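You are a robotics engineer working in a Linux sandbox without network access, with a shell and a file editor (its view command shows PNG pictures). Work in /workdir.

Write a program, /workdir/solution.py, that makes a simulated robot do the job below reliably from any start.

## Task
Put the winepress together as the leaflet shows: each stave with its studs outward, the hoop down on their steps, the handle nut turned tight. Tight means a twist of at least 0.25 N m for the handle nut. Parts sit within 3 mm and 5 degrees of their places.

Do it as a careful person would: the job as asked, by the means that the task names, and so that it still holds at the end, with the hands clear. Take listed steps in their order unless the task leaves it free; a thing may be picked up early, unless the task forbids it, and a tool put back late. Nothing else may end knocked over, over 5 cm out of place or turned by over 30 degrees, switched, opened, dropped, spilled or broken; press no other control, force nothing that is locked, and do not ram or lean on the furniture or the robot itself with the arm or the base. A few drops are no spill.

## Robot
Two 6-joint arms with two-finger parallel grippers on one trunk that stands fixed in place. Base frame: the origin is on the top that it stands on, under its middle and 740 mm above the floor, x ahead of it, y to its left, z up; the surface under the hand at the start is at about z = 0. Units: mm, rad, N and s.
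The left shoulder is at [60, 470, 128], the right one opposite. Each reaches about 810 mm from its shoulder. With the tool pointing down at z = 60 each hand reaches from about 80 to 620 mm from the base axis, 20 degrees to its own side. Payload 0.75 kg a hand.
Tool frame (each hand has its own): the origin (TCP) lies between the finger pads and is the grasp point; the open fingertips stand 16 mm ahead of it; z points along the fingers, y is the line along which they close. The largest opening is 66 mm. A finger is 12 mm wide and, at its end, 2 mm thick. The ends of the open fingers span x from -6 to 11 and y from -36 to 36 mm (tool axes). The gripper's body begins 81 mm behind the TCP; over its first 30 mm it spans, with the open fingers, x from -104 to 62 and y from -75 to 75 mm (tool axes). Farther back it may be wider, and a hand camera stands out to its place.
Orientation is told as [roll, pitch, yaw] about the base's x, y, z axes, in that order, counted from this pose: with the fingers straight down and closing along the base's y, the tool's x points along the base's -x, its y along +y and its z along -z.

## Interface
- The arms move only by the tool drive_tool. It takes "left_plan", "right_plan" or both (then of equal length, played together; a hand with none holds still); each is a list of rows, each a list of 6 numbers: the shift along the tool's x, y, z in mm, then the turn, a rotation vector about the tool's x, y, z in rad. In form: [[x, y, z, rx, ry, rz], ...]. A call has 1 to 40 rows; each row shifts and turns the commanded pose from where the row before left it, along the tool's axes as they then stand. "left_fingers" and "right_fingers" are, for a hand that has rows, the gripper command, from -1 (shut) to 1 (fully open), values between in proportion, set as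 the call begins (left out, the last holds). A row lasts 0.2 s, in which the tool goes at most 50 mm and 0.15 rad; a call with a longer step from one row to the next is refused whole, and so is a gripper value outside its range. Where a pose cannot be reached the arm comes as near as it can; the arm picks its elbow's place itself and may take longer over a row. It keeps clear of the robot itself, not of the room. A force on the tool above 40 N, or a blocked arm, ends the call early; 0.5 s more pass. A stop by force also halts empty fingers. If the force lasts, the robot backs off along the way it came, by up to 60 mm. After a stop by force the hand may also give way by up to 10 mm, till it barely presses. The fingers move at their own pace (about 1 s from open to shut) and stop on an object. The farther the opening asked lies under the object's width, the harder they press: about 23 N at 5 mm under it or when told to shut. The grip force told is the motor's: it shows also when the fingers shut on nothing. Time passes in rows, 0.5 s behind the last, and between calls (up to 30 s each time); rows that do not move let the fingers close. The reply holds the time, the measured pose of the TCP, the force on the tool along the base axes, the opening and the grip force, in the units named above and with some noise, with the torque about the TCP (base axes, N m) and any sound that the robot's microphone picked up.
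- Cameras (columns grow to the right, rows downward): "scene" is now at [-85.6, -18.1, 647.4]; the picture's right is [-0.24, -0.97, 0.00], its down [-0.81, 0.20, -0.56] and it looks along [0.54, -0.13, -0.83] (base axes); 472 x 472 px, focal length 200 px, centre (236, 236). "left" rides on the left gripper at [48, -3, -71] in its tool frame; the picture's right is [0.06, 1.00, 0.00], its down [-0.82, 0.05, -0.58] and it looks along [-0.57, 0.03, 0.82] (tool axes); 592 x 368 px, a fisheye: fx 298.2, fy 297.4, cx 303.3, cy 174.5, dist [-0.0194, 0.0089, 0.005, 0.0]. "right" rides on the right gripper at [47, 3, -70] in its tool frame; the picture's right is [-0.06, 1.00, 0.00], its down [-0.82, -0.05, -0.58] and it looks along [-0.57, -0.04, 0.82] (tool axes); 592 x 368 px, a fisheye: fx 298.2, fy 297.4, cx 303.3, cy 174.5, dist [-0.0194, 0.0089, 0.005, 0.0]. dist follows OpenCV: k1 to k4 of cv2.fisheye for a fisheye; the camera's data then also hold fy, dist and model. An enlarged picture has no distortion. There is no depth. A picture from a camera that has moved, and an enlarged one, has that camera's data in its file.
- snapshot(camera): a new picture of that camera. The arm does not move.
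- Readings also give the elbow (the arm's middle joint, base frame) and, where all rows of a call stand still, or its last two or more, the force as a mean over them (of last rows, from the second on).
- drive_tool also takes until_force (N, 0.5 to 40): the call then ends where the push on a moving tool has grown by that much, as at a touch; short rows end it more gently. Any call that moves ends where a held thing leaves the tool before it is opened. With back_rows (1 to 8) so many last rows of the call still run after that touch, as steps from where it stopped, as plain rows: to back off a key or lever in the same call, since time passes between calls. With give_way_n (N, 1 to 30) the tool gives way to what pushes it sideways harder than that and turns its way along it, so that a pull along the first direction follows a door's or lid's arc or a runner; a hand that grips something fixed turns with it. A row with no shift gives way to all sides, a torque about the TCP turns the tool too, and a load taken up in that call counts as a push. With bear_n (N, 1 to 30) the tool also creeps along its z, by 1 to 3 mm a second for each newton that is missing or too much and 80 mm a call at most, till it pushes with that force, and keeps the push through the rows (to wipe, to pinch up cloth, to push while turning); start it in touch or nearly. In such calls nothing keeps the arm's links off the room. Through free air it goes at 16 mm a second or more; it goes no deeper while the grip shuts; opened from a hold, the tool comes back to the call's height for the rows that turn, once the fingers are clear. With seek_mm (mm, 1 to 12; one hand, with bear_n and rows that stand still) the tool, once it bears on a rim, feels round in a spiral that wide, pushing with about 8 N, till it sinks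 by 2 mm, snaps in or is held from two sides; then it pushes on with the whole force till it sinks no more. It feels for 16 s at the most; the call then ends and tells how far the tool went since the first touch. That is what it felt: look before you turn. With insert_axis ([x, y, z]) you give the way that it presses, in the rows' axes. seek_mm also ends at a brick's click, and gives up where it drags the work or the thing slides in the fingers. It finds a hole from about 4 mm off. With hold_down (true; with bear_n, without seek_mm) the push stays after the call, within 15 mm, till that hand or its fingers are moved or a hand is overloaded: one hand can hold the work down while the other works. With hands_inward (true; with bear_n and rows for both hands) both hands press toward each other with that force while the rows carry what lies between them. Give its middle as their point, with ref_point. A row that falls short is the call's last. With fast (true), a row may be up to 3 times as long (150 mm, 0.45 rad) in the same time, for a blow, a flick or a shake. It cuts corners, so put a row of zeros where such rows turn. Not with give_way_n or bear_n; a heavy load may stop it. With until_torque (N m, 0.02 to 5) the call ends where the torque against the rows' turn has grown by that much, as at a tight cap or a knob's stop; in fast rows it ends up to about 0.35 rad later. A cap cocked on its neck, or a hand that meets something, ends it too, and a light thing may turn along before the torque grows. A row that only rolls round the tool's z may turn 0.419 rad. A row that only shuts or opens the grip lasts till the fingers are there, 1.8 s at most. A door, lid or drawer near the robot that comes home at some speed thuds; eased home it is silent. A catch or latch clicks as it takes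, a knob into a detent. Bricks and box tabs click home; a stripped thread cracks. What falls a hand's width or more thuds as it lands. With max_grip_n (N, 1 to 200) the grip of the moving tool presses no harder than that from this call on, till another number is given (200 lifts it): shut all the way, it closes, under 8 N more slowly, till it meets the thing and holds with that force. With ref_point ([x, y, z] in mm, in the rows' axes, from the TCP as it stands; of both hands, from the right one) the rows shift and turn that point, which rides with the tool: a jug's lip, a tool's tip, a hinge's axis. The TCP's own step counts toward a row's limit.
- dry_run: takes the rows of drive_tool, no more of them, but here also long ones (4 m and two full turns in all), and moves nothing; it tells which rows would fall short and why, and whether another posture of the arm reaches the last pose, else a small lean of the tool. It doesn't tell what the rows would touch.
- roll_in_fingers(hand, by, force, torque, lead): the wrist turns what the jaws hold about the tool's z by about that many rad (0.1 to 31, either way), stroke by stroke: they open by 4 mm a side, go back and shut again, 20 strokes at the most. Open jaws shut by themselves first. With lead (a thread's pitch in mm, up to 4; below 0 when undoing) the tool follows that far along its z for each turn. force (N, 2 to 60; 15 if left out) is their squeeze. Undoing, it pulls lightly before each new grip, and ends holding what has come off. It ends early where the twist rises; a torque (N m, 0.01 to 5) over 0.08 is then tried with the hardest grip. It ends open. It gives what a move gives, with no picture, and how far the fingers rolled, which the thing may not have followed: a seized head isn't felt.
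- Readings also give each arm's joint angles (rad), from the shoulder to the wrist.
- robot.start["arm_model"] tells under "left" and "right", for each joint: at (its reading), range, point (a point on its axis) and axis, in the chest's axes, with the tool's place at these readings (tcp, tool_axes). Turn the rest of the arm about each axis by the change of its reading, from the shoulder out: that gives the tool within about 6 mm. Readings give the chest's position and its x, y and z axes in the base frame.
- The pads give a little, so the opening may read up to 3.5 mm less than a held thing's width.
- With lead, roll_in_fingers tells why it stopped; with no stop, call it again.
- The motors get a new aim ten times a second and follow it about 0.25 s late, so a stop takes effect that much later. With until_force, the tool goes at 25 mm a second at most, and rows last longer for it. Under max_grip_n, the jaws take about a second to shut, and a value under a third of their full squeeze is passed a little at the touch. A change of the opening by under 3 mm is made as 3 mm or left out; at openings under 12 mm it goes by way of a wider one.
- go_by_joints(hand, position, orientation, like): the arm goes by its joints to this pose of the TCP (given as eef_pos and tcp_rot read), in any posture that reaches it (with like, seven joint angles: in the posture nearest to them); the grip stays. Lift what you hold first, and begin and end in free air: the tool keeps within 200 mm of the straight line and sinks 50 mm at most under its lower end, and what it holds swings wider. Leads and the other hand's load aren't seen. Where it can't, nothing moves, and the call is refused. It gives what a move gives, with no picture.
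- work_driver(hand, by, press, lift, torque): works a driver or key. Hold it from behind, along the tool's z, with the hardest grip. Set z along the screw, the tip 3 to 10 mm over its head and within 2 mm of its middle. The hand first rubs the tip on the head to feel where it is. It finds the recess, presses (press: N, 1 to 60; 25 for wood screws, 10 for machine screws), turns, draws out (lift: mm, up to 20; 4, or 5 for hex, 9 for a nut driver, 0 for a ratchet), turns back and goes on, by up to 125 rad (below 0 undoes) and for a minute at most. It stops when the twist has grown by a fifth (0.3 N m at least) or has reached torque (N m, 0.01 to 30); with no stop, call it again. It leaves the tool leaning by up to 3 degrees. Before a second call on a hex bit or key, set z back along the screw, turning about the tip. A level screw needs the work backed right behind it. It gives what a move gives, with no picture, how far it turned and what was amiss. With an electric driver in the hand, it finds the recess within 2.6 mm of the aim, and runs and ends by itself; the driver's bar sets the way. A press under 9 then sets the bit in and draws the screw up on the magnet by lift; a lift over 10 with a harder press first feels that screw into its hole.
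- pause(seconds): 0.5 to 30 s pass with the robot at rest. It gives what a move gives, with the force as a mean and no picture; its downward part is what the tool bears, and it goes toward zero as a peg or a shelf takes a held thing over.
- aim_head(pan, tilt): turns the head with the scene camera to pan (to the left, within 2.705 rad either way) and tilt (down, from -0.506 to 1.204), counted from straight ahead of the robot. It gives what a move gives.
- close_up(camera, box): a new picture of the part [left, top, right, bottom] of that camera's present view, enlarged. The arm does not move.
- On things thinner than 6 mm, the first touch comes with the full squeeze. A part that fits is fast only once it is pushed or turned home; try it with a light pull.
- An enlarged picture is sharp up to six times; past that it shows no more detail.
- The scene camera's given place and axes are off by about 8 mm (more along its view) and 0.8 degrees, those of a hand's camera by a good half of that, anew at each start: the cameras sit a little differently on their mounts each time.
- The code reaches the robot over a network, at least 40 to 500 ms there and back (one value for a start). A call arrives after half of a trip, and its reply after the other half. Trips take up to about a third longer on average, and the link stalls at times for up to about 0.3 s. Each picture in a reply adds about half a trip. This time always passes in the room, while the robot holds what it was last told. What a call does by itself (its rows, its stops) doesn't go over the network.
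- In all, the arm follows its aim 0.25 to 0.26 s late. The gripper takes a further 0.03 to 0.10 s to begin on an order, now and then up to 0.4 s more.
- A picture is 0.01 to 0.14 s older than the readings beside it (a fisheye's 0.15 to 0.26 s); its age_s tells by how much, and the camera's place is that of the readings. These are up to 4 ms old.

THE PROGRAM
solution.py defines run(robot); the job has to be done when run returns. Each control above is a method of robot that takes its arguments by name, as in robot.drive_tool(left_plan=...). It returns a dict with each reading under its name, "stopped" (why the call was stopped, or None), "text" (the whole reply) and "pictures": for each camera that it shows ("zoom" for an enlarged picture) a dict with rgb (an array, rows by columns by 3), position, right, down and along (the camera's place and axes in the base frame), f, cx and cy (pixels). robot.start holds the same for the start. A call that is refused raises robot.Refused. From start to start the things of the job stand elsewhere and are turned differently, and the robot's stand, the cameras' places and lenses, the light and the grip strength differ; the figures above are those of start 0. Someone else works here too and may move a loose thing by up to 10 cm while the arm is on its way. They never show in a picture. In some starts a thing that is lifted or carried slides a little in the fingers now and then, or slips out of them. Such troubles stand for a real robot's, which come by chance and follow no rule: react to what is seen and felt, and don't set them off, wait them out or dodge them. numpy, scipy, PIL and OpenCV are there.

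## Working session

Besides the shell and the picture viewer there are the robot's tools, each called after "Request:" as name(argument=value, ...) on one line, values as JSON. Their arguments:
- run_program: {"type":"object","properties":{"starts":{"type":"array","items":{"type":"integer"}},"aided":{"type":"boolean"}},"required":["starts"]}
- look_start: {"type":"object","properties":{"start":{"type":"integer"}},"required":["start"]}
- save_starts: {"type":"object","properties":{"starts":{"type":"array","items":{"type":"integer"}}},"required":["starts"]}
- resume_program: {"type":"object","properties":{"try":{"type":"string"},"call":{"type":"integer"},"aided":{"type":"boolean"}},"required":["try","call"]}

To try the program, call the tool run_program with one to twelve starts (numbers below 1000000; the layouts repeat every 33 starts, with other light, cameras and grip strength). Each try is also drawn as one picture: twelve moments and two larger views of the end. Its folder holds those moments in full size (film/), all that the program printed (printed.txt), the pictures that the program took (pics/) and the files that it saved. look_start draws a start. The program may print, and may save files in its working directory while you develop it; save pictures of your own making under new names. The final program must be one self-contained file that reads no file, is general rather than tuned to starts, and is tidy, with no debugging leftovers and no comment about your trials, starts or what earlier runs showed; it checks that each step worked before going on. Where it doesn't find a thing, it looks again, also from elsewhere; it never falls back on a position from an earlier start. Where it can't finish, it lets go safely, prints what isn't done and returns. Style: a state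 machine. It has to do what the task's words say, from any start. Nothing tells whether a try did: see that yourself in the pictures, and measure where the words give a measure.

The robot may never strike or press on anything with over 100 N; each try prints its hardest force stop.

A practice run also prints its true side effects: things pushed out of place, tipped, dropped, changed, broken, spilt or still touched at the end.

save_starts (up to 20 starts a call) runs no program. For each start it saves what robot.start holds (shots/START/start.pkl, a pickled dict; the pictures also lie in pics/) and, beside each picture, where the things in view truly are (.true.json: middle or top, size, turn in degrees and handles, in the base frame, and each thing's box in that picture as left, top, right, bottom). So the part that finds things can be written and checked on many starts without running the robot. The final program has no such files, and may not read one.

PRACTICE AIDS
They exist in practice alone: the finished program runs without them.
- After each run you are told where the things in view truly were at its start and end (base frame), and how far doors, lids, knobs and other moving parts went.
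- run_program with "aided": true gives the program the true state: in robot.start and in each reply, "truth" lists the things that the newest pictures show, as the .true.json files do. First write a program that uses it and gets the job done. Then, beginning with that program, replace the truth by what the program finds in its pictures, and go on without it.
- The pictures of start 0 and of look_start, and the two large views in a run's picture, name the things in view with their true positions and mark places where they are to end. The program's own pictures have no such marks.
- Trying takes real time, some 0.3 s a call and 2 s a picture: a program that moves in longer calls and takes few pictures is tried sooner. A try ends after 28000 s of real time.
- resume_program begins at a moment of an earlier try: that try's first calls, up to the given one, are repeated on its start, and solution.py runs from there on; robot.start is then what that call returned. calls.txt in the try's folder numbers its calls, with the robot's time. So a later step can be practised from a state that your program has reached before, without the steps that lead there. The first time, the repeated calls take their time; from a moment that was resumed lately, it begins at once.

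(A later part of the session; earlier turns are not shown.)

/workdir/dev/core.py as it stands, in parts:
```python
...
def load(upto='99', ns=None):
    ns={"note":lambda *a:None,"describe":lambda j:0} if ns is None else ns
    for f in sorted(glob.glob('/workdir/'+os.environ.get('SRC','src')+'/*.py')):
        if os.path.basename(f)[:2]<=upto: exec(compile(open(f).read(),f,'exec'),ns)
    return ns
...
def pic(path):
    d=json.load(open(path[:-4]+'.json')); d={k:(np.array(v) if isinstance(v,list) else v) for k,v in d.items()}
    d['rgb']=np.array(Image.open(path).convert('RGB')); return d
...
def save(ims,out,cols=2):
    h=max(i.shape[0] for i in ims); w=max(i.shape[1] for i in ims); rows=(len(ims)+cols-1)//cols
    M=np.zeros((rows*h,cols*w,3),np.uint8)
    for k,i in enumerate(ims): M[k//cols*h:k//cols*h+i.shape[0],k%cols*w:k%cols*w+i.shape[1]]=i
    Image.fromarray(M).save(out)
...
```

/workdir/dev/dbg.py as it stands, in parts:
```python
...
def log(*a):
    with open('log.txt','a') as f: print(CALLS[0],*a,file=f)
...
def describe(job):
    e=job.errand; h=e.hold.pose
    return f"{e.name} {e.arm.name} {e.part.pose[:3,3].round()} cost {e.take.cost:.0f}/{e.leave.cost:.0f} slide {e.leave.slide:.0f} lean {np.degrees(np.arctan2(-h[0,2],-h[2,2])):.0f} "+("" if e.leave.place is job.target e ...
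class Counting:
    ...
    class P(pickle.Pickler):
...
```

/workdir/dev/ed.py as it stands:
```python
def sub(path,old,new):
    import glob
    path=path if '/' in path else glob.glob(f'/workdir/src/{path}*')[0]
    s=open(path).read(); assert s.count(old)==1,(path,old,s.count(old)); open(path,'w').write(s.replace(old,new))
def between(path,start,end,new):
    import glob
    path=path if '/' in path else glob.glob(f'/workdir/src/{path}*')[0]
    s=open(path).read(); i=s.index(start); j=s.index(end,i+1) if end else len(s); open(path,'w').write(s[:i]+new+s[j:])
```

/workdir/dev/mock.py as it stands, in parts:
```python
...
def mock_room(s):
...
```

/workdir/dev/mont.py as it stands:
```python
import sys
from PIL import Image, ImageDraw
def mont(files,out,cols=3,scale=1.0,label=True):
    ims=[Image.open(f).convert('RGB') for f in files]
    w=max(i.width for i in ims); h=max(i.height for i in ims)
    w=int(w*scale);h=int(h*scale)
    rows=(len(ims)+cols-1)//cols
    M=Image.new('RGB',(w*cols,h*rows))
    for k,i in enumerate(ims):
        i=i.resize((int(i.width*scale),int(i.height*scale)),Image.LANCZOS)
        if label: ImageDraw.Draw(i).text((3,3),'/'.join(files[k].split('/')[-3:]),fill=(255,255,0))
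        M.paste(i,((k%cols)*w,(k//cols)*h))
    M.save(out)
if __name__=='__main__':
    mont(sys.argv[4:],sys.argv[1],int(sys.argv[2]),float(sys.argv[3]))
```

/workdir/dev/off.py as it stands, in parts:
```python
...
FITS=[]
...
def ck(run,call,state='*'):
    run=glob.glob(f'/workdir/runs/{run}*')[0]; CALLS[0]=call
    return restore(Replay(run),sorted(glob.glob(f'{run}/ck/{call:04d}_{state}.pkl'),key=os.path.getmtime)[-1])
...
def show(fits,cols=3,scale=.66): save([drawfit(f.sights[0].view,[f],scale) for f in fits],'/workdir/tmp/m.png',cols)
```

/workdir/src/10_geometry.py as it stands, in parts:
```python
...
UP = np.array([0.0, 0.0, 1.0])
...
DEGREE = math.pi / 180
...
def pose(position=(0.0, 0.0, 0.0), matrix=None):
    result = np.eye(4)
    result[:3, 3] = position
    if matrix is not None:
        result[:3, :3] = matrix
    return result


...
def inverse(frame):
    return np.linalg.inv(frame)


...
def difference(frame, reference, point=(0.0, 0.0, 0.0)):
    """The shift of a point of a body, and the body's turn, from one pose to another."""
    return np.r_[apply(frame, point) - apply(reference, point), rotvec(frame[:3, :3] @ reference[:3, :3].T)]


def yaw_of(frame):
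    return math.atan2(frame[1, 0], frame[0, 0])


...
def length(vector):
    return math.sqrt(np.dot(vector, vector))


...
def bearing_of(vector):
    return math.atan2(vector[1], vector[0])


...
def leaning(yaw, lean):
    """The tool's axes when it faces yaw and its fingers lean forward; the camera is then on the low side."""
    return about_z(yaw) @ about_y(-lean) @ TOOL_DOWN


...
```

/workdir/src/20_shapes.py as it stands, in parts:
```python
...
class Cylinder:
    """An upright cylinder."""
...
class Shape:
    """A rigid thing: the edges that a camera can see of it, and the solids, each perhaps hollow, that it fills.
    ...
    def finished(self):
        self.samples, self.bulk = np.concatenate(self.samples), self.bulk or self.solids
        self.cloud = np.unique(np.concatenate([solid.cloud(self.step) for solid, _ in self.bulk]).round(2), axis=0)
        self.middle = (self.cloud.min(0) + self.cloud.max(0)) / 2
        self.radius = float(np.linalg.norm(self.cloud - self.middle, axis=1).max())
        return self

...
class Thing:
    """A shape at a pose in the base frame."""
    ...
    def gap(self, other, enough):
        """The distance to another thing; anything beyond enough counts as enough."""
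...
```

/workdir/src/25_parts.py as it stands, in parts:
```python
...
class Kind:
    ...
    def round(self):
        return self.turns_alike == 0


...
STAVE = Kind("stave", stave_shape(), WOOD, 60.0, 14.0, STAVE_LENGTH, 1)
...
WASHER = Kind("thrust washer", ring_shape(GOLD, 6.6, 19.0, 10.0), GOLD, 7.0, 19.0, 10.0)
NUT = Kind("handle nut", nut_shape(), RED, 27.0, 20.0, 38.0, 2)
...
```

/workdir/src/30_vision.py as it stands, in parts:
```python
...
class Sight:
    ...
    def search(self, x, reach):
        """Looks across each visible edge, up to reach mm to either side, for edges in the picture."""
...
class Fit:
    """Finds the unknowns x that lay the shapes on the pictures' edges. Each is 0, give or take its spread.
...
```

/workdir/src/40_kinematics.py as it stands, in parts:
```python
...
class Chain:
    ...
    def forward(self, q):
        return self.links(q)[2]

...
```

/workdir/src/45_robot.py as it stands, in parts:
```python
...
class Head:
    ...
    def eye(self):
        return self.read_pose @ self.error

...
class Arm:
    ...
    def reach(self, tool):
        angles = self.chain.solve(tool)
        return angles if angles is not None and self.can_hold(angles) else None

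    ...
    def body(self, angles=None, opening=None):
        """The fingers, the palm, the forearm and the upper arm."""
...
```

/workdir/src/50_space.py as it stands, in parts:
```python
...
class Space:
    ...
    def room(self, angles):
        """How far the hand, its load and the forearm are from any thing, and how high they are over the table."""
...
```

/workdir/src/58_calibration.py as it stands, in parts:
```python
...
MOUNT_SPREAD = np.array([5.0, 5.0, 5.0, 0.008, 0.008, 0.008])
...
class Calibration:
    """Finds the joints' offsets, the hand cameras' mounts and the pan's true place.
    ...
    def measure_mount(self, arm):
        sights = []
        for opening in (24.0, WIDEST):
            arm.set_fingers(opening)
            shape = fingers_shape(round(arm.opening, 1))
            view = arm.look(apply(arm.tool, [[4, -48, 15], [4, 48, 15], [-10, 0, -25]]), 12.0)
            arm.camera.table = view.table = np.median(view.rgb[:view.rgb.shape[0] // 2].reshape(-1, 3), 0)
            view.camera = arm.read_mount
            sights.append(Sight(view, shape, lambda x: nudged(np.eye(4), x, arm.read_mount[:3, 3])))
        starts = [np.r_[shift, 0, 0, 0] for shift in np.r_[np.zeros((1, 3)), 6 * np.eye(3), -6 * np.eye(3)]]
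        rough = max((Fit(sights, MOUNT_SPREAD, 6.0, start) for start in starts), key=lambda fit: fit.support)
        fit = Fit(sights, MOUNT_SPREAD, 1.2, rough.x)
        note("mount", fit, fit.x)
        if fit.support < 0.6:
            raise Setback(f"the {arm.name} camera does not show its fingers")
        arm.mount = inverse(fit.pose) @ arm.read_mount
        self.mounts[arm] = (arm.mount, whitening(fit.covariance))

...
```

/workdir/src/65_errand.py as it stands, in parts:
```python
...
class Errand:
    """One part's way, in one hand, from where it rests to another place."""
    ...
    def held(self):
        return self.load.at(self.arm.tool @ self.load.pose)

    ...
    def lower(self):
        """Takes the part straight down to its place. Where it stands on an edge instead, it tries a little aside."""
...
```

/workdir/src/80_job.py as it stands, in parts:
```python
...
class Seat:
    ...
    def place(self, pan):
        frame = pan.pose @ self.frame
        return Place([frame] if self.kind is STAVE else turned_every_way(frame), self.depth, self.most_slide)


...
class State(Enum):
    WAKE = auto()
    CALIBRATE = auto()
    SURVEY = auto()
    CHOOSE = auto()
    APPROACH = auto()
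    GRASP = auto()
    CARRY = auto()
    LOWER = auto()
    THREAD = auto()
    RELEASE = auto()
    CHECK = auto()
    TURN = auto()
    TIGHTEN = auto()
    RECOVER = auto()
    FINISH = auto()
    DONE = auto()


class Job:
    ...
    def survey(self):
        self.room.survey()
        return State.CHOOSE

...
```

View /workdir/tmp/m.png

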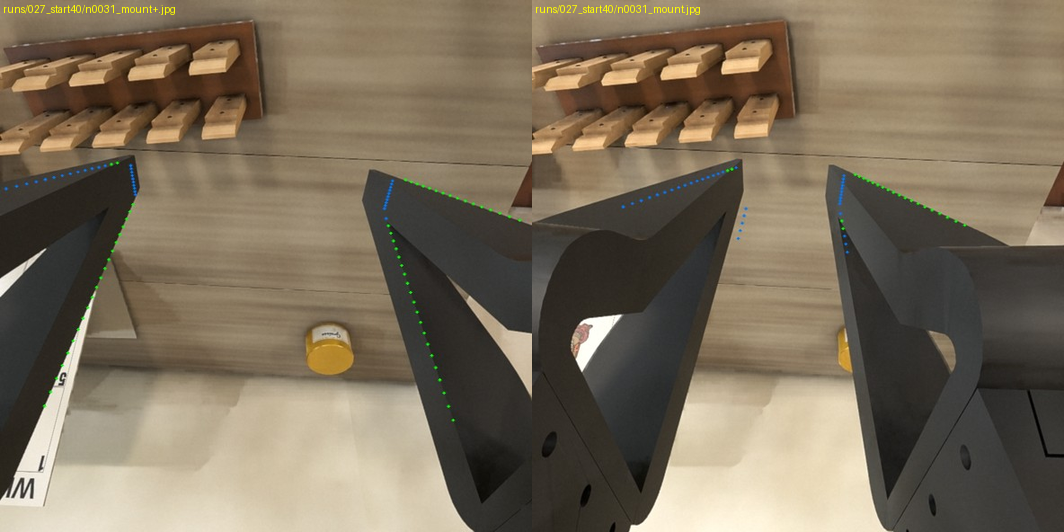

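```bash
cd /workdir && cat > /tmp/e.py <<'EOF'
exec(open('/workdir/dev/ed.py').read())
between('58','        starts = [np.r_[shift, 0, 0, 0]','        fit = Fit(sights','''        starts = [np.r_[shift, 0, 0, 0] for shift in itertools.product((-9, 0, 9), range(-12, 13, 4), (-9, 0, 9))]
        rough = max((Fit(sights, MOUNT_SPREAD, 4.0, start) for start in starts), key=lambda fit: fit.merit)
''')
sub('58','if fit.support < 0.6:','if fit.support < 0.75:')
EOF
python /tmp/e.py; cat > /tmp/a.py <<'EOF'
exec(open('/workdir/dev/off.py').read())
import re
for s in (40,38):
    c=int(sorted(glob.glob(f'/workdir/runs/027_start{s}/ck/*CALIBRATE.pkl'))[0].split('/')[-1][:4])
    job=ck(f'027_start{s}',c,'CALIBRATE'); t=time.time(); Calibration(job.room).measure_mount(job.room.arms[0]); print(time.time()-t)
D=pickle.load(open('/workdir/runs/028_start0/dry.pkl','rb')); room=job.room
def gaps(arm,q):
    b=arm.body(q,66); base=room.robot_base[1+room.arms.index(arm)]
    return [min(p.gap(o,90) for p in b[:2]) for o in (base,b[3])]
bad=[];ok=[]
for name,h,q,t in D:
    arm=room.arms[name=='right']
    if 'body' in t:
        k=int(re.search(r'\(row (\d+)',t)[1]); sh=float(re.search(r'short by ([\d.]+)',t)[1]); a,b=[h+(q-h)*j/30 for j in (k-1,k)]
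        st=length(arm.chain.forward(a)[:3,3]-arm.chain.forward(b)[:3,3]); qq=b+(a-b)*min(sh/st,1); bad.append(gaps(arm,qq)+[qq[2]*10,arm.chain.forward(qq)[2,3]])
    elif t.startswith('every'): ok.append(gaps(arm,q))
    else: print(t[:200])
bad=np.array(bad); print(bad[np.argsort(-bad[:,:2].min(1))][:22]); ok=np.array(ok); print(np.percentile(ok.min(1),[0,5,10,25,50]))
arm=room.arms[1]
for q in ([0.33,-0.443,2.691,0.576,0.923,-1.915],[0.264,-0.586,2.677,0.454,1.08,-1.819],[0.403,-0.356,2.702,0.628,0.815,-1.918]): print(gaps(arm,np.array(q)))
EOF
python /tmp/a.py
```

```text
31 mount 0.97/153 [-2.5 -4.1  8.2  0.  -0.1  0.2]
1.05586838722229
31 mount 0.96/153 [ 1.9 -1.6  8.1  0.4 -0.2 -0.4]
0.883000373840332
[[33.2 56.2 24.8 64.3]
 [33.1 47.5 25.  77.8]
 [26.9 45.7 25.7 72.5]
 [26.5 56.6 25.2 79.8]
 [26.4 51.3 24.9 64.5]
 [25.1 47.1 26.1 64.5]
 [24.4 47.3 26.5 45. ]
 [23.9 49.3 25.5 67.1]
 [23.8 56.1 26.7 39.8]
 [23.  49.3 26.1 44.3]
 [21.3 51.2 26.  49.6]
 [21.  43.  25.1 96.2]
 [20.4 45.3 25.7 78.6]
 [19.6 52.8 26.  47.2]
 [19.3 48.8 26.2 52.5]
 [19.2 32.  26.4 68.6]
 [18.2 34.9 26.  65.4]
 [18.  50.7 26.2 50.2]
 [17.7 42.3 25.7 54.7]
 [17.6 44.6 26.9 45.8]
 [17.1 33.7 26.1 59.9]
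 [16.9 28.1 27.6 46.4]]
[-19.4  -2.2   8.1  30.9  54.1]
[18.386849323998547, 45.33986832756824]
[8.412205440431173, 26.20417633043644]
[22.490283445955114, 51.4847693463072]
```

```bash
cd /workdir && cat > /tmp/a.py <<'EOF'
exec(open('/workdir/dev/off.py').read())
import re
job=ck('027_start34',107,'GRASP')
D=pickle.load(open('/workdir/runs/028_start0/dry.pkl','rb')); room=job.room
bad=[];ok=[]
for name,h,q,t in D:
    arm=room.arms[name=='right']
    if 'body' in t:
        k=int(re.search(r'\(row (\d+)',t)[1]); sh=float(re.search(r'short by ([\d.]+)',t)[1]); a,b=[h+(q-h)*j/30 for j in (k-1,k)]
        st=length(arm.chain.forward(a)[:3,3]-arm.chain.forward(b)[:3,3]); bad.append((arm,b+(a-b)*min(sh/st,1)))
    elif t.startswith('every'): ok.append((arm,q))
def gap(S,arm,q): return min(p.gap(Thing(S,pose(arm.chain.shoulder*[1,1,0])),90) for p in arm.body(q,66)[:2])
for R,L,H in [(62,24,165),(90,24,165),(100,24,165),(90,85,200),(100,85,165),(100,85,200),(100,110,200),(110,110,200),(100,60,230)]:
    S=Shape([Cylinder(76,24,85),Cylinder(R,L,H)],25.).finished()
    b=np.array([gap(S,*x) for x in bad]); o=np.array([gap(S,*x) for x in ok]); print(R,L,H,np.sort(b)[-4:],(o<b.max()).mean().round(2),(o<3).mean().round(2))
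EOF
python /tmp/a.py
```

```text
62 24 165 [33.6 34.9 36.2 37.1] 0.26 0.05
90 24 165 [18.  19.5 20.7 22.6] 0.28 0.16
100 24 165 [ 8.1  9.5 10.7 12.6] 0.26 0.2
90 85 200 [18.1 19.5 20.7 22.6] 0.42 0.21
100 85 165 [ 8.1  9.5 10.7 12.6] 0.26 0.2
100 85 200 [ 8.1  9.5 10.7 12.6] 0.32 0.27
100 110 200 [ 9.7  9.7 13.  13.9] 0.36 0.27
110 110 200 [-0.3  3.2  4.   5. ] 0.32 0.31
100 60 230 [ 8.1  9.5 10.7 12.6] 0.43 0.38
```

```bash
cd /workdir && cat > /tmp/b.py <<'EOF'
exec(open('/workdir/dev/off.py').read())
ims=[]
for s in (34,35,36,38,39,41):
    f=sorted(glob.glob(f'/workdir/runs/027_start{s}/ck/*DONE.pkl'))[-1]; job=ck(f'027_start{s}',int(f.split('/')[-1][:4]),'DONE')
    print(s,[(p.kind.name,p.pose[:2,3].round(),round(np.degrees(yaw_of(p.pose)))) for p in job.room.loose+job.room.furniture],job.room.pan.pose[:2,3])
    ims.append(cv2.resize(pic(f'/workdir/shots/{s-33}/pics/000_scene.png')['rgb'] if 0 else np.array(Image.open(sorted(glob.glob(f'/workdir/runs/027_start{s}/film/*.png'))[11]).convert('RGB'))[120:400],None,fx=1.25,fy=1.25))
save(ims,'/workdir/tmp/m.png',2)
EOF
python /tmp/b.py; ls runs/027_start34/film
```

```text
34 [('handle nut', array([ 57., 118.]), 67), ('leaflet', array([556.,  70.]), 2)] [356.    9.9]
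35 [('handle nut', array([195., 221.]), 135), ('leaflet', array([538., -10.]), 7)] [200.6 -38.3]
36 [('leaflet', array([499., 179.]), 6)] [282.1  51.4]
38 [('handle nut', array([196., 120.]), 154), ('leaflet', array([525.,  -8.]), 9)] [ 304.7 -141.5]
39 [('handle nut', array([  43., -103.]), -152), ('leaflet', array([477.,  32.]), 8)] [310.5 -98.8]
41 [('handle nut', array([522., 428.]), -142), ('leaflet', array([562., 126.]), 7)] [365.   57.9]
00_0s.png
01_41s.png
02_80s.png
03_153s.png
04_227s.png
05_323s.png
06_448s.png
07_622s.png
08_809s.png
09_999s.png
10_1174s.png
11_1354s.png
```

View /workdir/tmp/m.png

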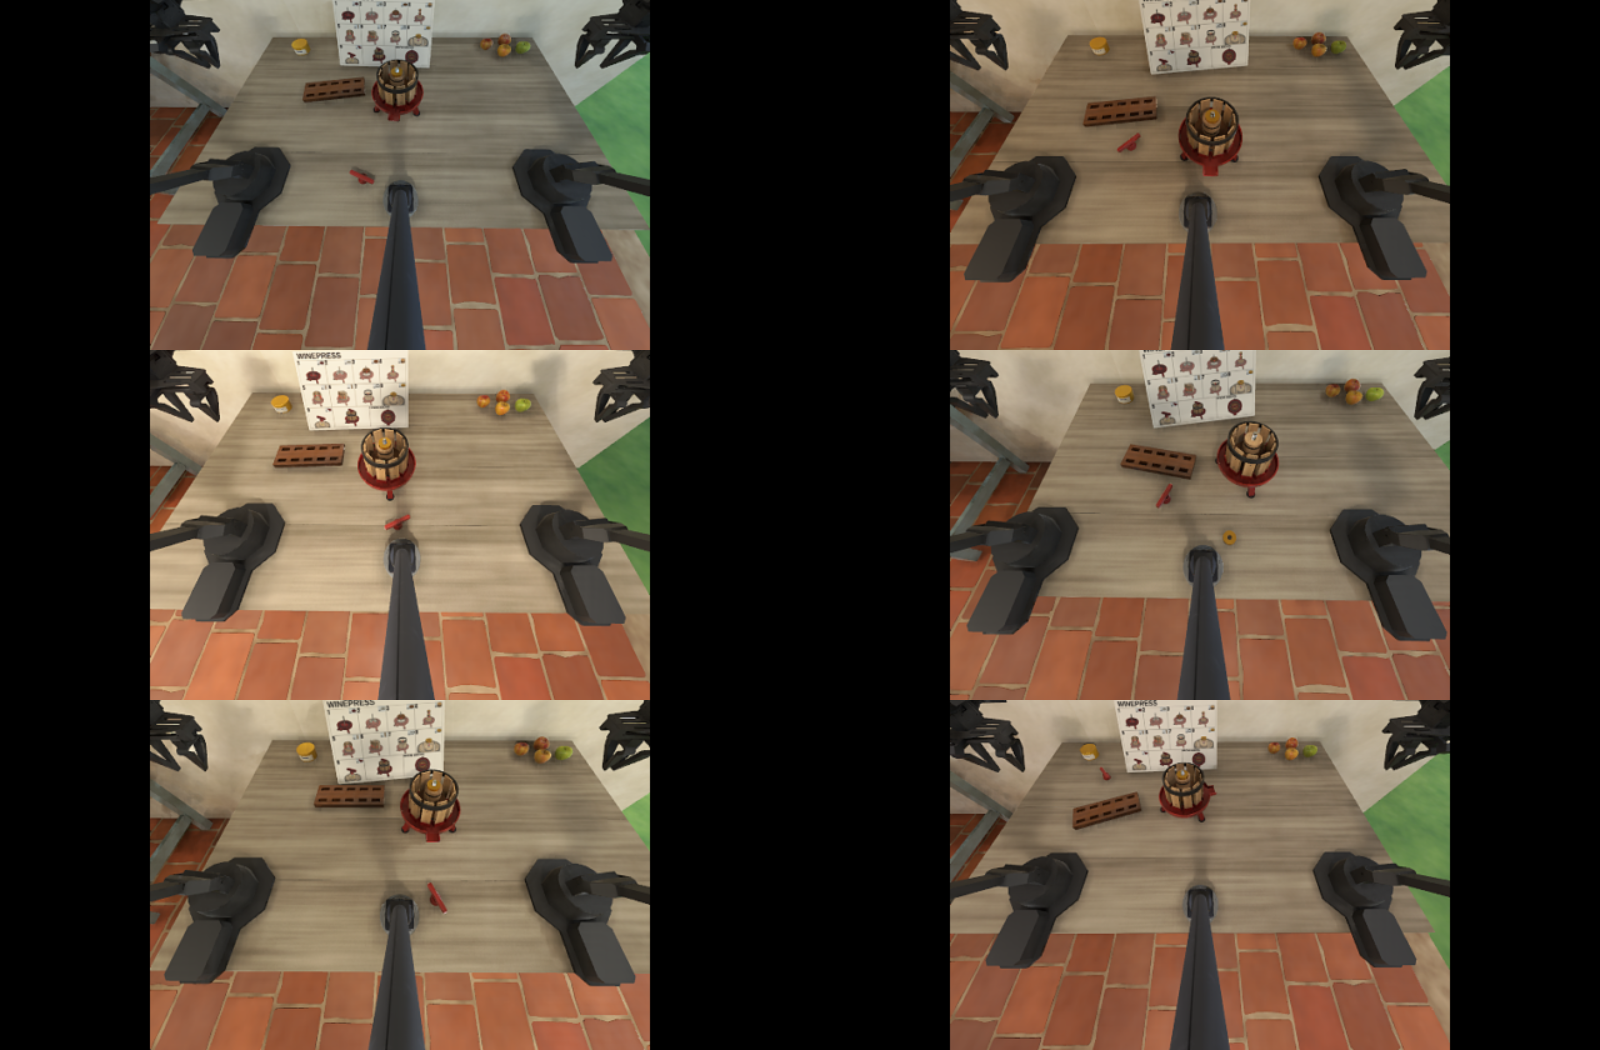

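```bash
cd /workdir && for s in 34 35 36 37 38 39 41; do echo == $s; grep -A22 -m1 "plan.*hoop" runs/027_start$s/log.txt | grep -E "plan.*hoop|held|push|check|grasp" | sed -E 's/ +/ /g' | awk '/check/{print;exit}{print}' | cut -c1-110; done; cat > /tmp/a.py <<'EOF'
exec(open('/workdir/dev/mock.py').read())
out=[]
for s in range(33):
    room=mock_room(s); P=room.pan.pose[:3,3]; arm=min(room.arms,key=lambda a:length(a.chain.shoulder[:2]-P[:2])); yaw=bearing_of(P-arm.chain.shoulder)
    need=next(l for l in range(0,60) if arm.reach(pose(P+(194+30)*UP,leaning(yaw,l*DEGREE))@pose([0,0,-40])) is not None)
    out.append((round(length(arm.chain.shoulder[:2]-P[:2])),need))
print(sorted(out),arm.chain.upper,arm.chain.fore,arm.chain.hand)
EOF
python /tmp/a.py
```

```text
== 34
646 plan hoop right [ 421. -190. 0.] cost 1/6 slide 20 lean 15 
655 grasp [ 0.3 1.3 -0.3 -0.1 -0. -0.1] 4.0
658 held 0.63/142 [ 0.6 0.1 1.4 0.4 0.4 -0.1]
661 held 0.61/144 [ 0. 0.1 0. 0.3 -0. -0.1]
664 push [ 0.1 -0.3 19.3 -0. -0.1 0.1] 20.0 [11.7 20. 3.6]
668 check 0.75/163 [ 0.1 -1.2 0.1 -0.2 0.2 0. ]
== 35
475 plan hoop right [ 406. -301. 0.] cost 0/3 slide 20 lean -0 
484 grasp [-0.4 -0.8 -1.2 -0.1 0.2 0.2] 4.2
487 held 0.78/166 [ 0.6 -0.3 1.4 -0.1 0.1 0.2]
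490 held 0.72/166 [ 0. 0. 0.2 -0.1 0. 0.1]
493 push [-1.1 0.4 18.5 0.2 -0. -0.1] 20.0 [0.6 4.5 3.3]
497 check 0.83/142 [ 1.2 -0.2 1.1 0.1 0. 0. ]
== 36
413 plan hoop right [ 370. -176. 0.] cost 1/6 slide 20 lean 15 
422 grasp [ 0.1 0.3 0.3 0.1 -0. -0. ] 4.1
425 held 0.72/146 [ 0.2 0.1 0.4 0.3 0.3 -0.4]
428 held 0.63/148 [ 0.1 0. 0.1 0.2 0.1 -0.1]
431 push [ 0.2 1. 24.1 -0. 0.1 -0.2] 20.0 [ 6.9 16.9 3.7]
434 held 0.63/149 [ 0. 0. 0.1 0.1 0. -0. ]
437 push [ 0.5 -0.1 22.2 0. -0.1 0. ] 20.0 [ 8.4 18.1 3. ]
441 check 0.78/184 [ 1.7 1.4 0.7 0. -0.1 0. ]
== 37
554 plan hoop right [ 465. -281. 0.] cost 1/5 slide 20 lean 15 
563 grasp [-1.4 -0.9 -2.7 -0.1 0.4 -0.2] 4.0
566 held 0.71/166 [ 0.1 -0.1 0.5 0.8 -0.5 -0. ]
569 held 0.70/170 [-0. -0. -0.1 0.2 -0.1 -0.1]
572 push [ 1.5 1.6 20.4 -0.1 -0.1 -0.3] 20.0 [-2.8 -5.3 -2.4]
576 check 0.53/152 [-1.6 1.5 -3.3 -0.6 -1.4 0. ]
== 38
545 plan hoop right [ 438. -368. 0.] cost 0/3 slide 16 lean -0 
553 grasp [ 0.1 0.2 -0.1 0.1 0.1 0.1] 4.2
556 held 0.74/171 [ 0. -0.2 0.5 -0.9 0.1 -0. ]
559 held 0.69/171 [-0. -0.1 0.8 0.2 0.2 -0. ]
562 push [ 0.6 0.1 18.4 -0.1 0.2 0. ] 16.0 [2. 5. 3.1]
566 check 0.81/164 [ 0.3 1.1 0.2 -0.1 -0.1 -0. ]
== 39
613 plan hoop right [ 364. -313. 0.] cost 0/3 slide 20 lean 0 
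623 grasp [-1.1 0.7 -1.3 -0.1 0.2 0.2] 4.0
626 held 0.66/144 [-1.8 0.2 2.1 0.5 -0.1 0.4]
629 held 0.67/144 [-0. -0. -0.2 0.2 -0.1 0. ]
632 push [ 0.7 -0.1 20.7 0.2 -0.3 -0. ] 20.0 [13. 12.8 2.2]
636 check 0.82/119 [ 1. -1.5 -0.2 0.1 -0.1 -0. ]
== 41
463 plan hoop right [ 389. -201. 0.] cost 2/10 slide 20 lean -25 
474 grasp [ 1.5 1.1 -0. 0.5 -0.5 0.2] 4.2
477 held 0.76/161 [-2.2 0.2 1.7 -0.2 -0.4 0.4]
480 held 0.71/161 [-0. -0.1 0.1 0.2 -0. 0. ]
483 push [-0.2 0.8 21.3 -0.1 -0.3 -0.3] 20.0 [11.7 21. 2.6]
487 check 0.86/137 [ 0.2 -0.6 0.4 -0. -0.1 0. ]
[(408, 0), (416, 0), (427, 0), (435, 0), (438, 0), (441, 0), (444, 0), (451, 0), (452, 0), (457, 0), (458, 0), (473, 0), (476, 0), (478, 0), (481, 0), (482, 0), (484, 0), (486, 0), (494, 2), (495, 2), (509, 5), (512, 6), (512, 6), (516, 7), (527, 9), (527, 9), (528, 10), (532, 10), (537, 11), (538, 12), (547, 14), (553, 15), (564, 17)] 305.86281238489914 300.03829755549543 199.83035304978077
```

```bash
cd /workdir && cat > /tmp/b.py <<'EOF'
exec(open('/workdir/dev/off.py').read())
old=best_fit
def best_fit(views,guesses,*a):
    f=old(views,guesses,*a)
    if guesses[0][0].shape in (NUT.shape,WASHER.shape): FITS.append(f); print('nut' if guesses[0][0].shape is NUT.shape else 'washer',guesses[0][0].pose[:2,3],f.pose[:3,3],f'{f.support:.2f} {f.merit:.2f} {f.samples}')
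    return f
note=lambda *a:None
for s in (36,38):
    f=sorted(glob.glob(f'/workdir/runs/027_start{s}/ck/*SURVEY.pkl'))[0]; job=ck(f'027_start{s}',int(f.split('/')[-1][:4]),'SURVEY'); print(s)
    job.survey()
show(FITS,4,.5)
EOF
python /tmp/b.py
```

```text
36
washer [122. 332.] [122.5 331.7  -0.5] 0.87 0.79 105
nut [ 672.7 -390.4] [ 671.7 -394.6   -0.1] 0.30 0.15 111
nut [ 674.5 -485.4] [ 675.  -484.    -0.7] 0.37 0.16 132
nut [181.4  39. ] [194.7  39.3   0. ] 0.24 0.10 76
38
washer [ 702. -580.] [ 702.3 -580.2   -0.3] 0.36 0.16 97
washer [ 650. -648.] [ 652.  -649.     0.8] 0.28 0.20 98
washer [ 738. -676.] [ 739.  -676.    -0.2] 0.33 0.21 98
washer [746. 380.] [742.5 378.6   0. ] 0.11 0.10 98
nut [194.2 118.1] [196.  119.9  -1.2] 0.93 0.78 121
```

View /workdir/tmp/m.png

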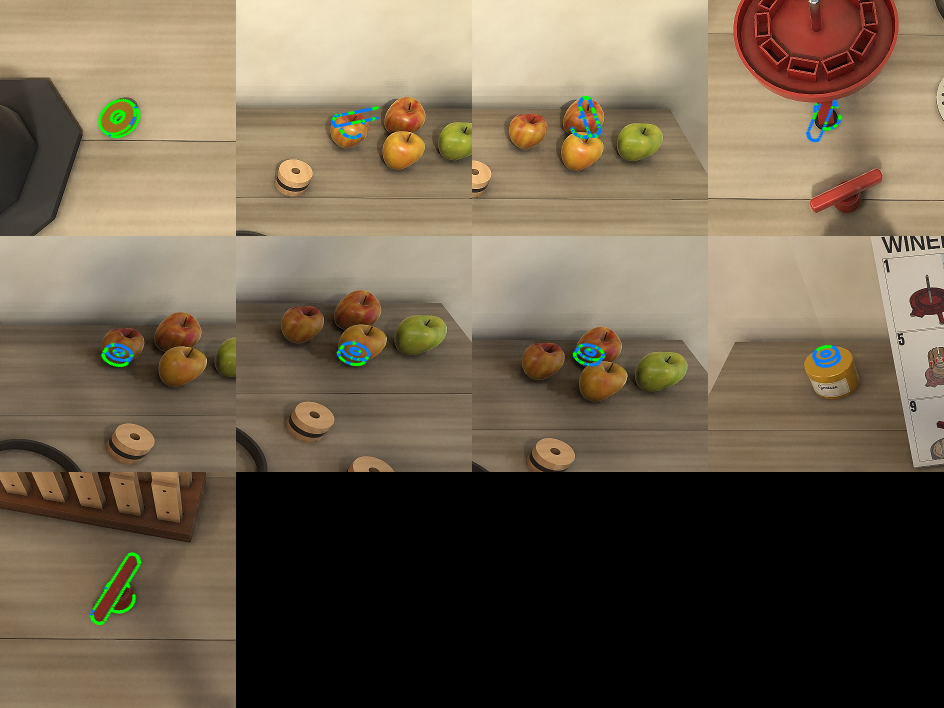

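```bash
cd /workdir && cat > dev/stats.py <<'EOF'
import sys,re,glob,numpy as np,collections
np.set_printoptions(precision=1,suppress=True,linewidth=170)
S=collections.defaultdict(list)
for f in sorted(glob.glob(f'/workdir/runs/{sys.argv[1]}*/log.txt')):
    kind='';run=f.split('/')[-2]
    for l in open(f):
        w=l.split()
        if w[1]=='plan': kind=w[2]
        m=re.match(r'(\d+)\s+(held|seen|check|goal|nut) ([\d.]+)/(\d+) \[(.*?)\]',l)
        if m:
            x=np.array(m[5].split(),float); S[m[2],kind].append(np.r_[float(m[3]),np.linalg.norm(x[:3]),np.linalg.norm(x[3:])])
            lim={'held':(3.2,2.5),'seen':(9,6),'check':(2.6,2.5),'goal':(3,1),'nut':(2,8)}[m[2]]
            if float(m[3])<.58 or np.linalg.norm(x[:3])>lim[0] or np.linalg.norm(x[3:])>lim[1]: print(run,kind,re.sub(' +',' ',l.strip())[:90])
if len(sys.argv)>2:
  for k,v in sorted(S.items()): v=np.array(v); print(*k,len(v),'support min/med %.2f %.2f'%(v[:,0].min(),np.median(v[:,0])),'shift med/max',np.median(v[:,1]).round(1),v[:,1].max().round(1),'turn',v[:,2].max().round(1))
EOF
python dev/stats.py 027 1; awk '$1>=205 && $1<=275' runs/027_start37/log.txt | grep -E "plan|push|goal|grasp|check" | sed -E 's/ +/ /g' | cut -c1-100
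```

```text
027_start34 stave 404 held 0.89/47 [-0.9 0.1 0.5 -0.3 2.7 0.2]
027_start34 stave 405 goal 0.55/4 [-0.8 0.1 -1. 0. 0. -0. ]
027_start34 stave 419 goal 0.40/2 [-0.5 0.9 -0.7 0. 0. 0. ]
027_start34 stave 426 goal 0.50/3 [-0.4 0.7 -0.6 0. 0. 0. ]
027_start34 stave 440 goal 0.25/1 [-0.4 0.7 -0.5 0. 0. 0. ]
027_start34 stave 447 goal 0.40/2 [-0.4 0.8 -0.6 0. 0. 0. ]
027_start34 stave 454 goal 0.25/1 [-0.4 0.7 -0.6 0. 0. 0. ]
027_start34 stave 461 goal 0.25/1 [-0.3 0.7 -0.5 0. 0. 0. ]
027_start34 stave 468 goal 0.40/2 [-0.5 0.9 -0.8 0. 0. 0. ]
027_start34 stave 479 goal 0.39/2 [-0.3 -0.7 -0.4 0. 0. -0. ]
027_start34 stave 498 held 0.71/60 [ 1.4 0.1 1.1 0.4 -4.4 0.1]
027_start34 stave 501 held 0.81/64 [ 0.9 0.4 -3.7 -1.7 -0.3 -0.3]
027_start34 stave 638 goal 0.52/31 [ 0.3 0.5 0.3 -0. -0. -0. ]
027_start35 spacer 140 held 0.84/150 [ 2.3 -0. 4.9 0.1 -2. -0. ]
027_start35 spacer 162 held 0.92/132 [-0. -0. 4.3 0.2 0.1 0. ]
027_start35 stave 185 held 0.92/46 [-0.1 0.1 1.8 -0.5 4.3 -0.2]
027_start37 stave 191 held 0.77/33 [-2.1 -0.2 -1.2 1.8 5. 0.4]
027_start37 stave 198 held 0.81/61 [ 2. 0.1 1.2 -1. -4.7 -0.6]
027_start37 stave 205 held 0.81/33 [-0.5 -0.1 -1.4 0.5 7.7 -0.3]
027_start37 stave 212 held 0.92/99 [ 0.2 0.2 1.5 -1. -5.4 0.4]
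027_start37 stave 219 held 0.79/35 [-0.6 -0.1 -1.1 0.9 5.8 -0.1]
027_start37 stave 226 held 0.91/100 [ 0.8 0.1 0.9 -0.8 -5.9 0.2]
027_start37 stave 247 held 0.91/85 [ 0.2 0. 0.1 -0.3 3.4 -0. ]
027_start37 stave 265 held 0.92/71 [ 1.4 0.2 -0.5 -0.3 -3.2 -0.6]
027_start37 hoop 576 check 0.53/152 [-1.6 1.5 -3.3 -0.6 -1.4 0. ]
027_start38 drain 97 held 0.78/113 [-0.3 -0.2 0.1 -0.3 -4.3 0. ]
027_start38 drain 100 held 0.81/114 [-0.3 0. 0.1 -0.3 -5.2 -0. ]
027_start38 stave 424 check 0.85/125 [-3.1 -0.8 0.6 -0.3 -0.8 -0.3]
027_start39 stave 247 held 0.67/67 [ 0.5 0. -1. 0.3 2.3 -1. ]
027_start39 stave 393 held 0.76/76 [-1.7 -0.1 1.3 0.5 4.1 0.2]
027_start39 stave 422 goal 0.49/3 [-0.3 -0.5 -0.4 0. 0. -0. ]
027_start39 stave 429 goal 0.40/2 [-0.2 -0.3 -0.3 -0. 0. -0. ]
027_start39 stave 436 goal 0.40/2 [-0.4 -0. -0.6 -0. 0. -0. ]
027_start39 stave 443 goal 0.39/2 [-0.2 -0.2 -0.2 0. 0. -0. ]
027_start39 stave 450 goal 0.39/2 [-0.2 -0.3 -0.2 -0. 0. -0. ]
027_start39 stave 457 goal 0.25/1 [-0.2 -0.2 -0.2 -0. 0. -0. ]
027_start39 stave 605 goal 0.33/19 [-0.5 0.2 -0.1 0. -0. -0. ]
check drain 7 support min/med 0.81 0.84 shift med/max 0.4 0.7 turn 0.2
check hoop 7 support min/med 0.53 0.81 shift med/max 1.6 4.0 turn 1.5
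check pressing 7 support min/med 0.84 0.87 shift med/max 0.6 0.8 turn 0.2
check spacer 14 support min/med 0.81 0.91 shift med/max 0.7 1.2 turn 0.3
check stave 86 support min/med 0.70 0.88 shift med/max 0.7 3.3 turn 0.9
check thrust 5 support min/med 0.77 0.91 shift med/max 0.7 1.2 turn 0.1
goal stave 122 support min/med 0.25 0.85 shift med/max 0.8 1.9 turn 0.4
held drain 14 support min/med 0.67 0.80 shift med/max 0.2 1.3 turn 5.2
held hoop 15 support min/med 0.61 0.70 shift med/max 0.5 2.8 turn 0.9
held pressing 15 support min/med 0.74 0.85 shift med/max 0.1 0.5 turn 0.2
held spacer 28 support min/med 0.83 0.88 shift med/max 0.2 5.4 turn 2.0
held stave 226 support min/med 0.65 0.85 shift med/max 0.2 3.8 turn 7.7
held thrust 10 support min/med 0.79 0.89 shift med/max 0.2 2.2 turn 1.3
seen drain 7 support min/med 0.73 0.77 shift med/max 1.5 2.1 turn 0.3
seen hoop 7 support min/med 0.61 0.70 shift med/max 2.1 2.6 turn 0.2
seen pressing 10 support min/med 0.81 0.87 shift med/max 2.1 3.0 turn 0.1
seen spacer 14 support min/med 0.84 0.92 shift med/max 2.4 5.8 turn 0.2
seen stave 86 support min/med 0.68 0.81 shift med/max 2.4 6.1 turn 1.4
seen thrust 5 support min/med 0.86 0.88 shift med/max 1.5 4.2 turn 0.1
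206 goal 0.92/70 [-0.8 -0. 0.4 -0. -0. -0.1]
209 push [ 0.9 -3.2 20.7 -1.3 0.4 1. ] 12.0 [ 7.8 -4.5 14.7]
213 goal 0.94/57 [-1. 0.2 0.3 -0. -0. -0.1]
216 push [ 1.2 -2.2 20.1 -0.8 0.1 0.7] 12.0 [10. -7.4 12.8]
220 goal 0.93/63 [-1. 0.1 0.3 -0. -0. -0.1]
223 push [ 0. -2.9 20.4 -0.6 -0.1 0.5] 12.0 [ 4.5 -2.6 10.6]
227 goal 0.94/56 [-0.9 0.1 0.5 -0. -0. -0.1]
230 push [ 0.7 -4.2 19.9 -1. -0.1 0.4] 12.0 [10.1 -8.5 11.8]
234 goal 0.93/62 [-0.7 0. 0.3 -0. -0. -0.1]
237 push [ 3.8 -3.4 20.3 -1.4 -0.6 0.8] 12.0 [ 8.5 -7.7 14.3]
241 goal 0.94/69 [-1. -0. 0.5 -0. -0. -0.1]
244 push [ 0.2 -3.7 19.5 -1.1 0. 0.4] 12.0 [ 8.6 -7.3 12. ]
248 goal 0.93/61 [-0.9 0. 0.4 -0. -0. -0.1]
251 push [ 0.2 -2.3 19.8 -0.8 0.1 0.5] 12.0 [ 7. -4.3 13.5]
259 goal 0.94/56 [-0.8 0. 0.5 -0. -0. -0.1]
262 push [ 2.6 -0.9 19.9 -1.1 0.4 1.1] 12.0 [ 6.8 -4.1 13.6]
266 goal 0.94/51 [-0.9 0.3 0.4 -0. -0. -0.1]
269 push [ 3.6 -1. 20.1 -0.9 -0.3 0.5] 12.0 [ 6.4 -4. 13. ]
273 goal 0.94/56 [-1. 0.2 0.3 -0. -0. -0.1]
```

```bash
cd /workdir && for s in 34 37 39; do echo == $s; grep -E "plan|push" runs/027_start$s/log.txt | awk '/plan/{if(p)print p,"pushes",n; p=$0;n=0;next}{n++}END{print p,n}' | grep stave | sed -E 's/ +/ /g' | awk '$NF>3' | cut -c1-120; done;  awk '$1>=396 && $1<=510' runs/027_start34/log.txt | grep -E "push|grasp" | sed -E 's/ +/ /g' | cut -c1-100; python dev/mont.py tmp/m.png 4 0.5 runs/027_start37/n0{191_held,192_goal,198_held,205_held}.jpg runs/027_start34/n0{404_held,405_goal,411_held,498_held}.jpg runs/027_start38/n0{094,097,100}_held.jpg runs/027_start35/n0140_held.jpg
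```

```text
== 34
388 plan stave left [438. 278. 6.] cost 11/13 slide 0 lean 45 pushes 12
487 plan stave left [390. 274. 6.] cost 1/3 slide 0 lean -15 pushes 5
561 plan stave left [396. 226. 6.] cost 0/4 slide 0 lean 0 pushes 6
== 37
167 plan stave left [461. 374. 6.] cost 7/8 slide 0 lean 35 pushes 14
== 39
233 plan stave left [376. 277. 6.] cost 7/7 slide 0 lean 35 pushes 5
378 plan stave right [421. 87. 6.] cost 12/10 slide 0 lean 45 pushes 11
397 grasp [ 0.6 -0.1 0.8 -0.1 -0.2 -0.3] 5.9
408 push [ 0.7 1.4 19.2 1. -0. -0.3] 12.0 [ 0.2 -11. 11.8]
415 push [ 2.1 0.4 19.4 0.9 0.1 -0.7] 12.0 [ 0.1 -7.4 9.9]
422 push [ 1.4 0.5 18.9 0.9 0.5 -0.7] 12.0 [ 0.5 -8.1 11. ]
429 push [-0.1 4.6 20.1 1.3 0.3 -0.5] 12.0 [ 0.6 -7.1 12.1]
436 push [ 2.2 2.5 19.9 1.1 0.1 -0.4] 12.0 [ 2. -11.6 11.1]
443 push [ 1.5 2. 19.6 1. -0.1 -0.4] 12.0 [-1.1 -8.6 12.4]
450 push [ 2.8 1.9 19.9 1. -0.3 -0.9] 12.0 [ 2. -8.2 9.8]
457 push [ 1.5 2.5 20.1 0.6 -0.4 -0.1] 12.0 [-1.1 -1.1 8. ]
464 push [ 1.1 1.1 19.9 1.1 0.3 -0.6] 12.0 [ 1.3 -13.1 12.7]
471 push [ 2. 2. 20.2 0.8 -0.2 -0.3] 12.0 [ 0.7 -12. 9.1]
482 push [-0.4 0.5 14. 0. -0.1 -0. ] 12.0 [ 0.4 -2.4 5.8]
483 push [-0.1 0.3 1.4 0.3 0. -0.2] -1.5 [ 0.8 -1.4 4.3]
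495 grasp [-0.7 1. -0.7 0.2 0.2 0.1] 5.9
505 push [-3.7 -1.3 23.5 -0.9 0.7 -0.5] 12.0 [-0.7 -3.2 17.4]Traceback (most recent call last):
  File "/workdir/dev/mont.py", line 15, in <module>
    mont(sys.argv[4:],sys.argv[1],int(sys.argv[2]),float(sys.argv[3]))
    ~~~~^^^^^^^^^^^^^^^^^^^^^^^^^^^^^^^^^^^^^^^^^^^^^^^^^^^^^^^^^^^^^^
  File "/workdir/dev/mont.py", line 4, in mont
    ims=[Image.open(f).convert('RGB') for f in files]
         ~~~~~~~~~~^^^
    fp = builtins.open(filename, "rb")
FileNotFoundError: [Errno 2] No such file or directory: 'runs/027_start38/n0094_held.jpg'
```

View /workdir/tmp/m.png

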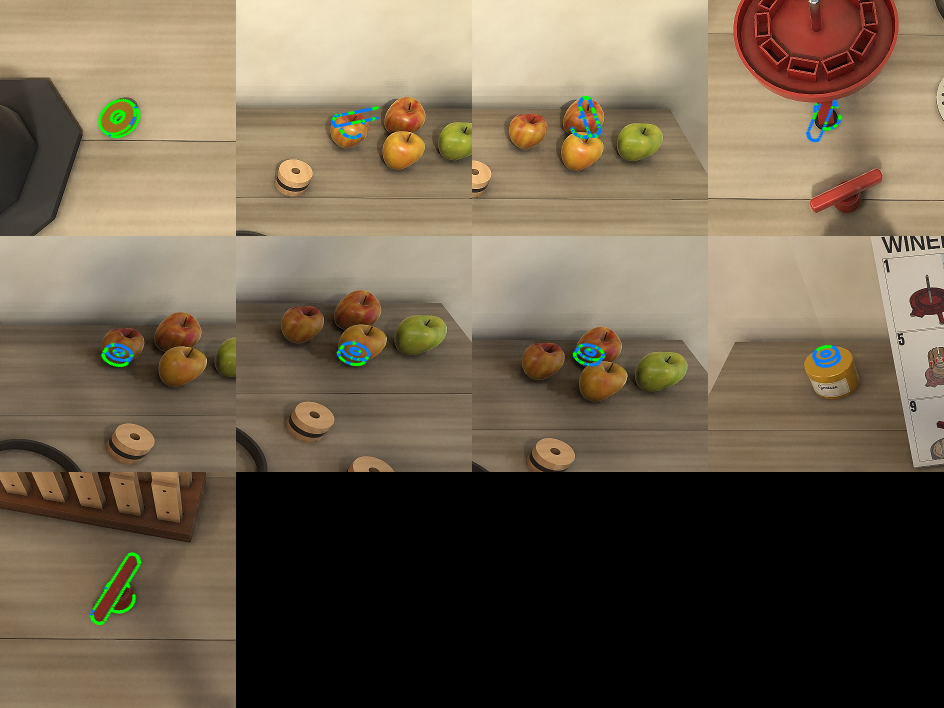

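```bash
cd /workdir && python dev/mont.py tmp/m.png 4 0.55 runs/027_start37/n0{191_held,192_goal,198_held,205_held}.jpg runs/027_start34/n0{404_held,405_goal,411_held,498_held}.jpg runs/027_start38/n0{097,100}_held.jpg runs/027_start35/n0140_held.jpg runs/027_start39/n0422_goal.jpg && echo ok
```

```text
ok
```

View /workdir/tmp/m.png

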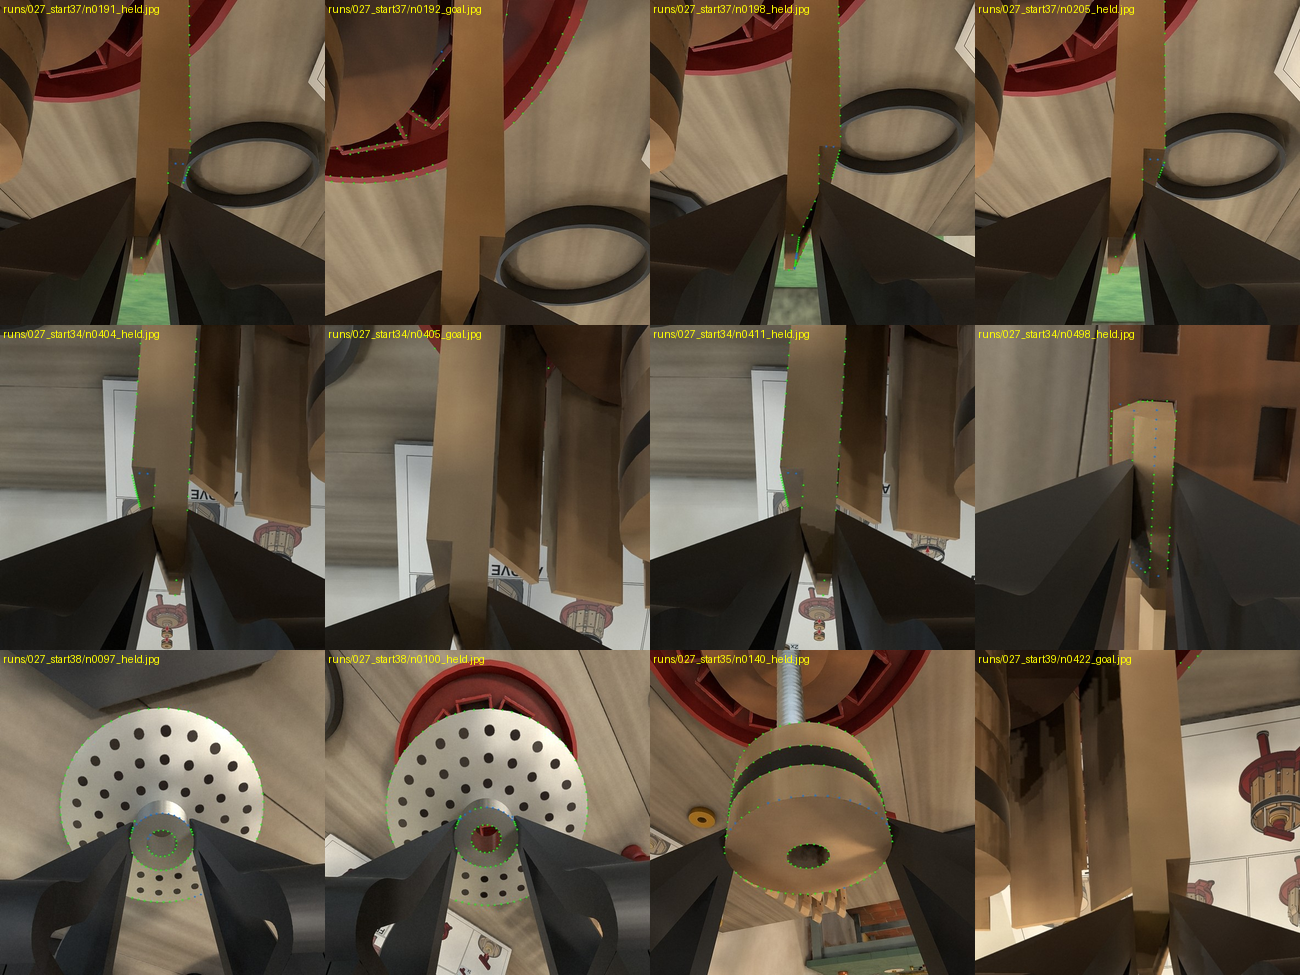

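```bash
cd /workdir && cat > /tmp/a.py <<'EOF'
exec(open('/workdir/dev/off.py').read())
note=lambda *a:None
old=Errand.push_down; OUT=[]
def pd(self,frame,start,end,pace):
    h=difference(inverse(frame)@self.held.pose,np.eye(4))[:3]; r=old(self,frame,start,end,pace)
    if start>20 and self.part.kind is STAVE: OUT.append(np.r_[h,r]); 
    return r
Errand.push_down=pd
for s in (34,35,36,37,38,39,41):
    for f in sorted(glob.glob(f'/workdir/runs/027_start{s}/ck/*LOWER.pkl')):
        job=ck(f'027_start{s}',int(f.split('/')[-1][:4]),'LOWER')
        if job.errand.part.kind is STAVE and job.errand.leave.place.depth:
            n=len(OUT)
            try: job.errand.lower()
            except Setback: pass
            if len(OUT)>n+1: print(s,describe(job)[-9:],[f'{o[0]:.1f},{o[1]:.1f}' for o in OUT[n:]])
O=np.array(OUT); ok=O[:,3]<17
print(len(O),ok.sum(),O[:,:3].std(0),O[:,:3].mean(0),O[ok,:2].std(0),O[~ok,:2].std(0))
EOF
python /tmp/a.py
```

```text
Traceback (most recent call last):
  File "/tmp/a.py", line 14, in <module>
    try: job.errand.lower()
         ~~~~~~~~~~~~~~~~^^
  File "/workdir/src/65_errand.py", line 121, in lower
    self.examine()
    ~~~~~~~~~~~~^^
  File "/workdir/src/65_errand.py", line 79, in examine
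    view, tool, guess = self.arm.look(self.held.points, 15.0), self.arm.tool, self.load.pose
                        ~~~~~~~~~~~~~^^^^^^^^^^^^^^^^^^^^^^^^
  File "/workdir/src/45_robot.py", line 147, in look
    return View(self.camera.picture(eye, points, border), eye, self.camera.table, self.body()[:1])
                ~~~~~~~~~~~~~~~~~~~^^^^^^^^^^^^^^^^^^^^^
  File "/workdir/src/45_robot.py", line 57, in picture
    return self.link.close_up(self.name, np.r_[np.maximum(middle - half, 0), np.minimum(middle + half, self.size)])
           ~~~~~~~~~~~~~~~~~~^^^^^^^^^^^^^^^^^^^^^^^^^^^^^^^^^^^^^^^^^^^^^^^^^^^^^^^^^^^^^^^^^^^^^^^^^^^^^^^^^^^^^^
  File "/workdir/src/45_robot.py", line 29, in close_up
    return self.robot.close_up(camera=camera, box=[float(edge) for edge in window])["pictures"]["zoom"]
           ~~~~~~~~~~~~~~~~~~~^^^^^^^^^^^^^^^^^^^^^^^^^^^^^^^^^^^^^^^^^^^^^^^^^^^^^
  File "<string>", line 26, in g
  File "<string>", line 19, in picname
ValueError: 283 is not in list
```

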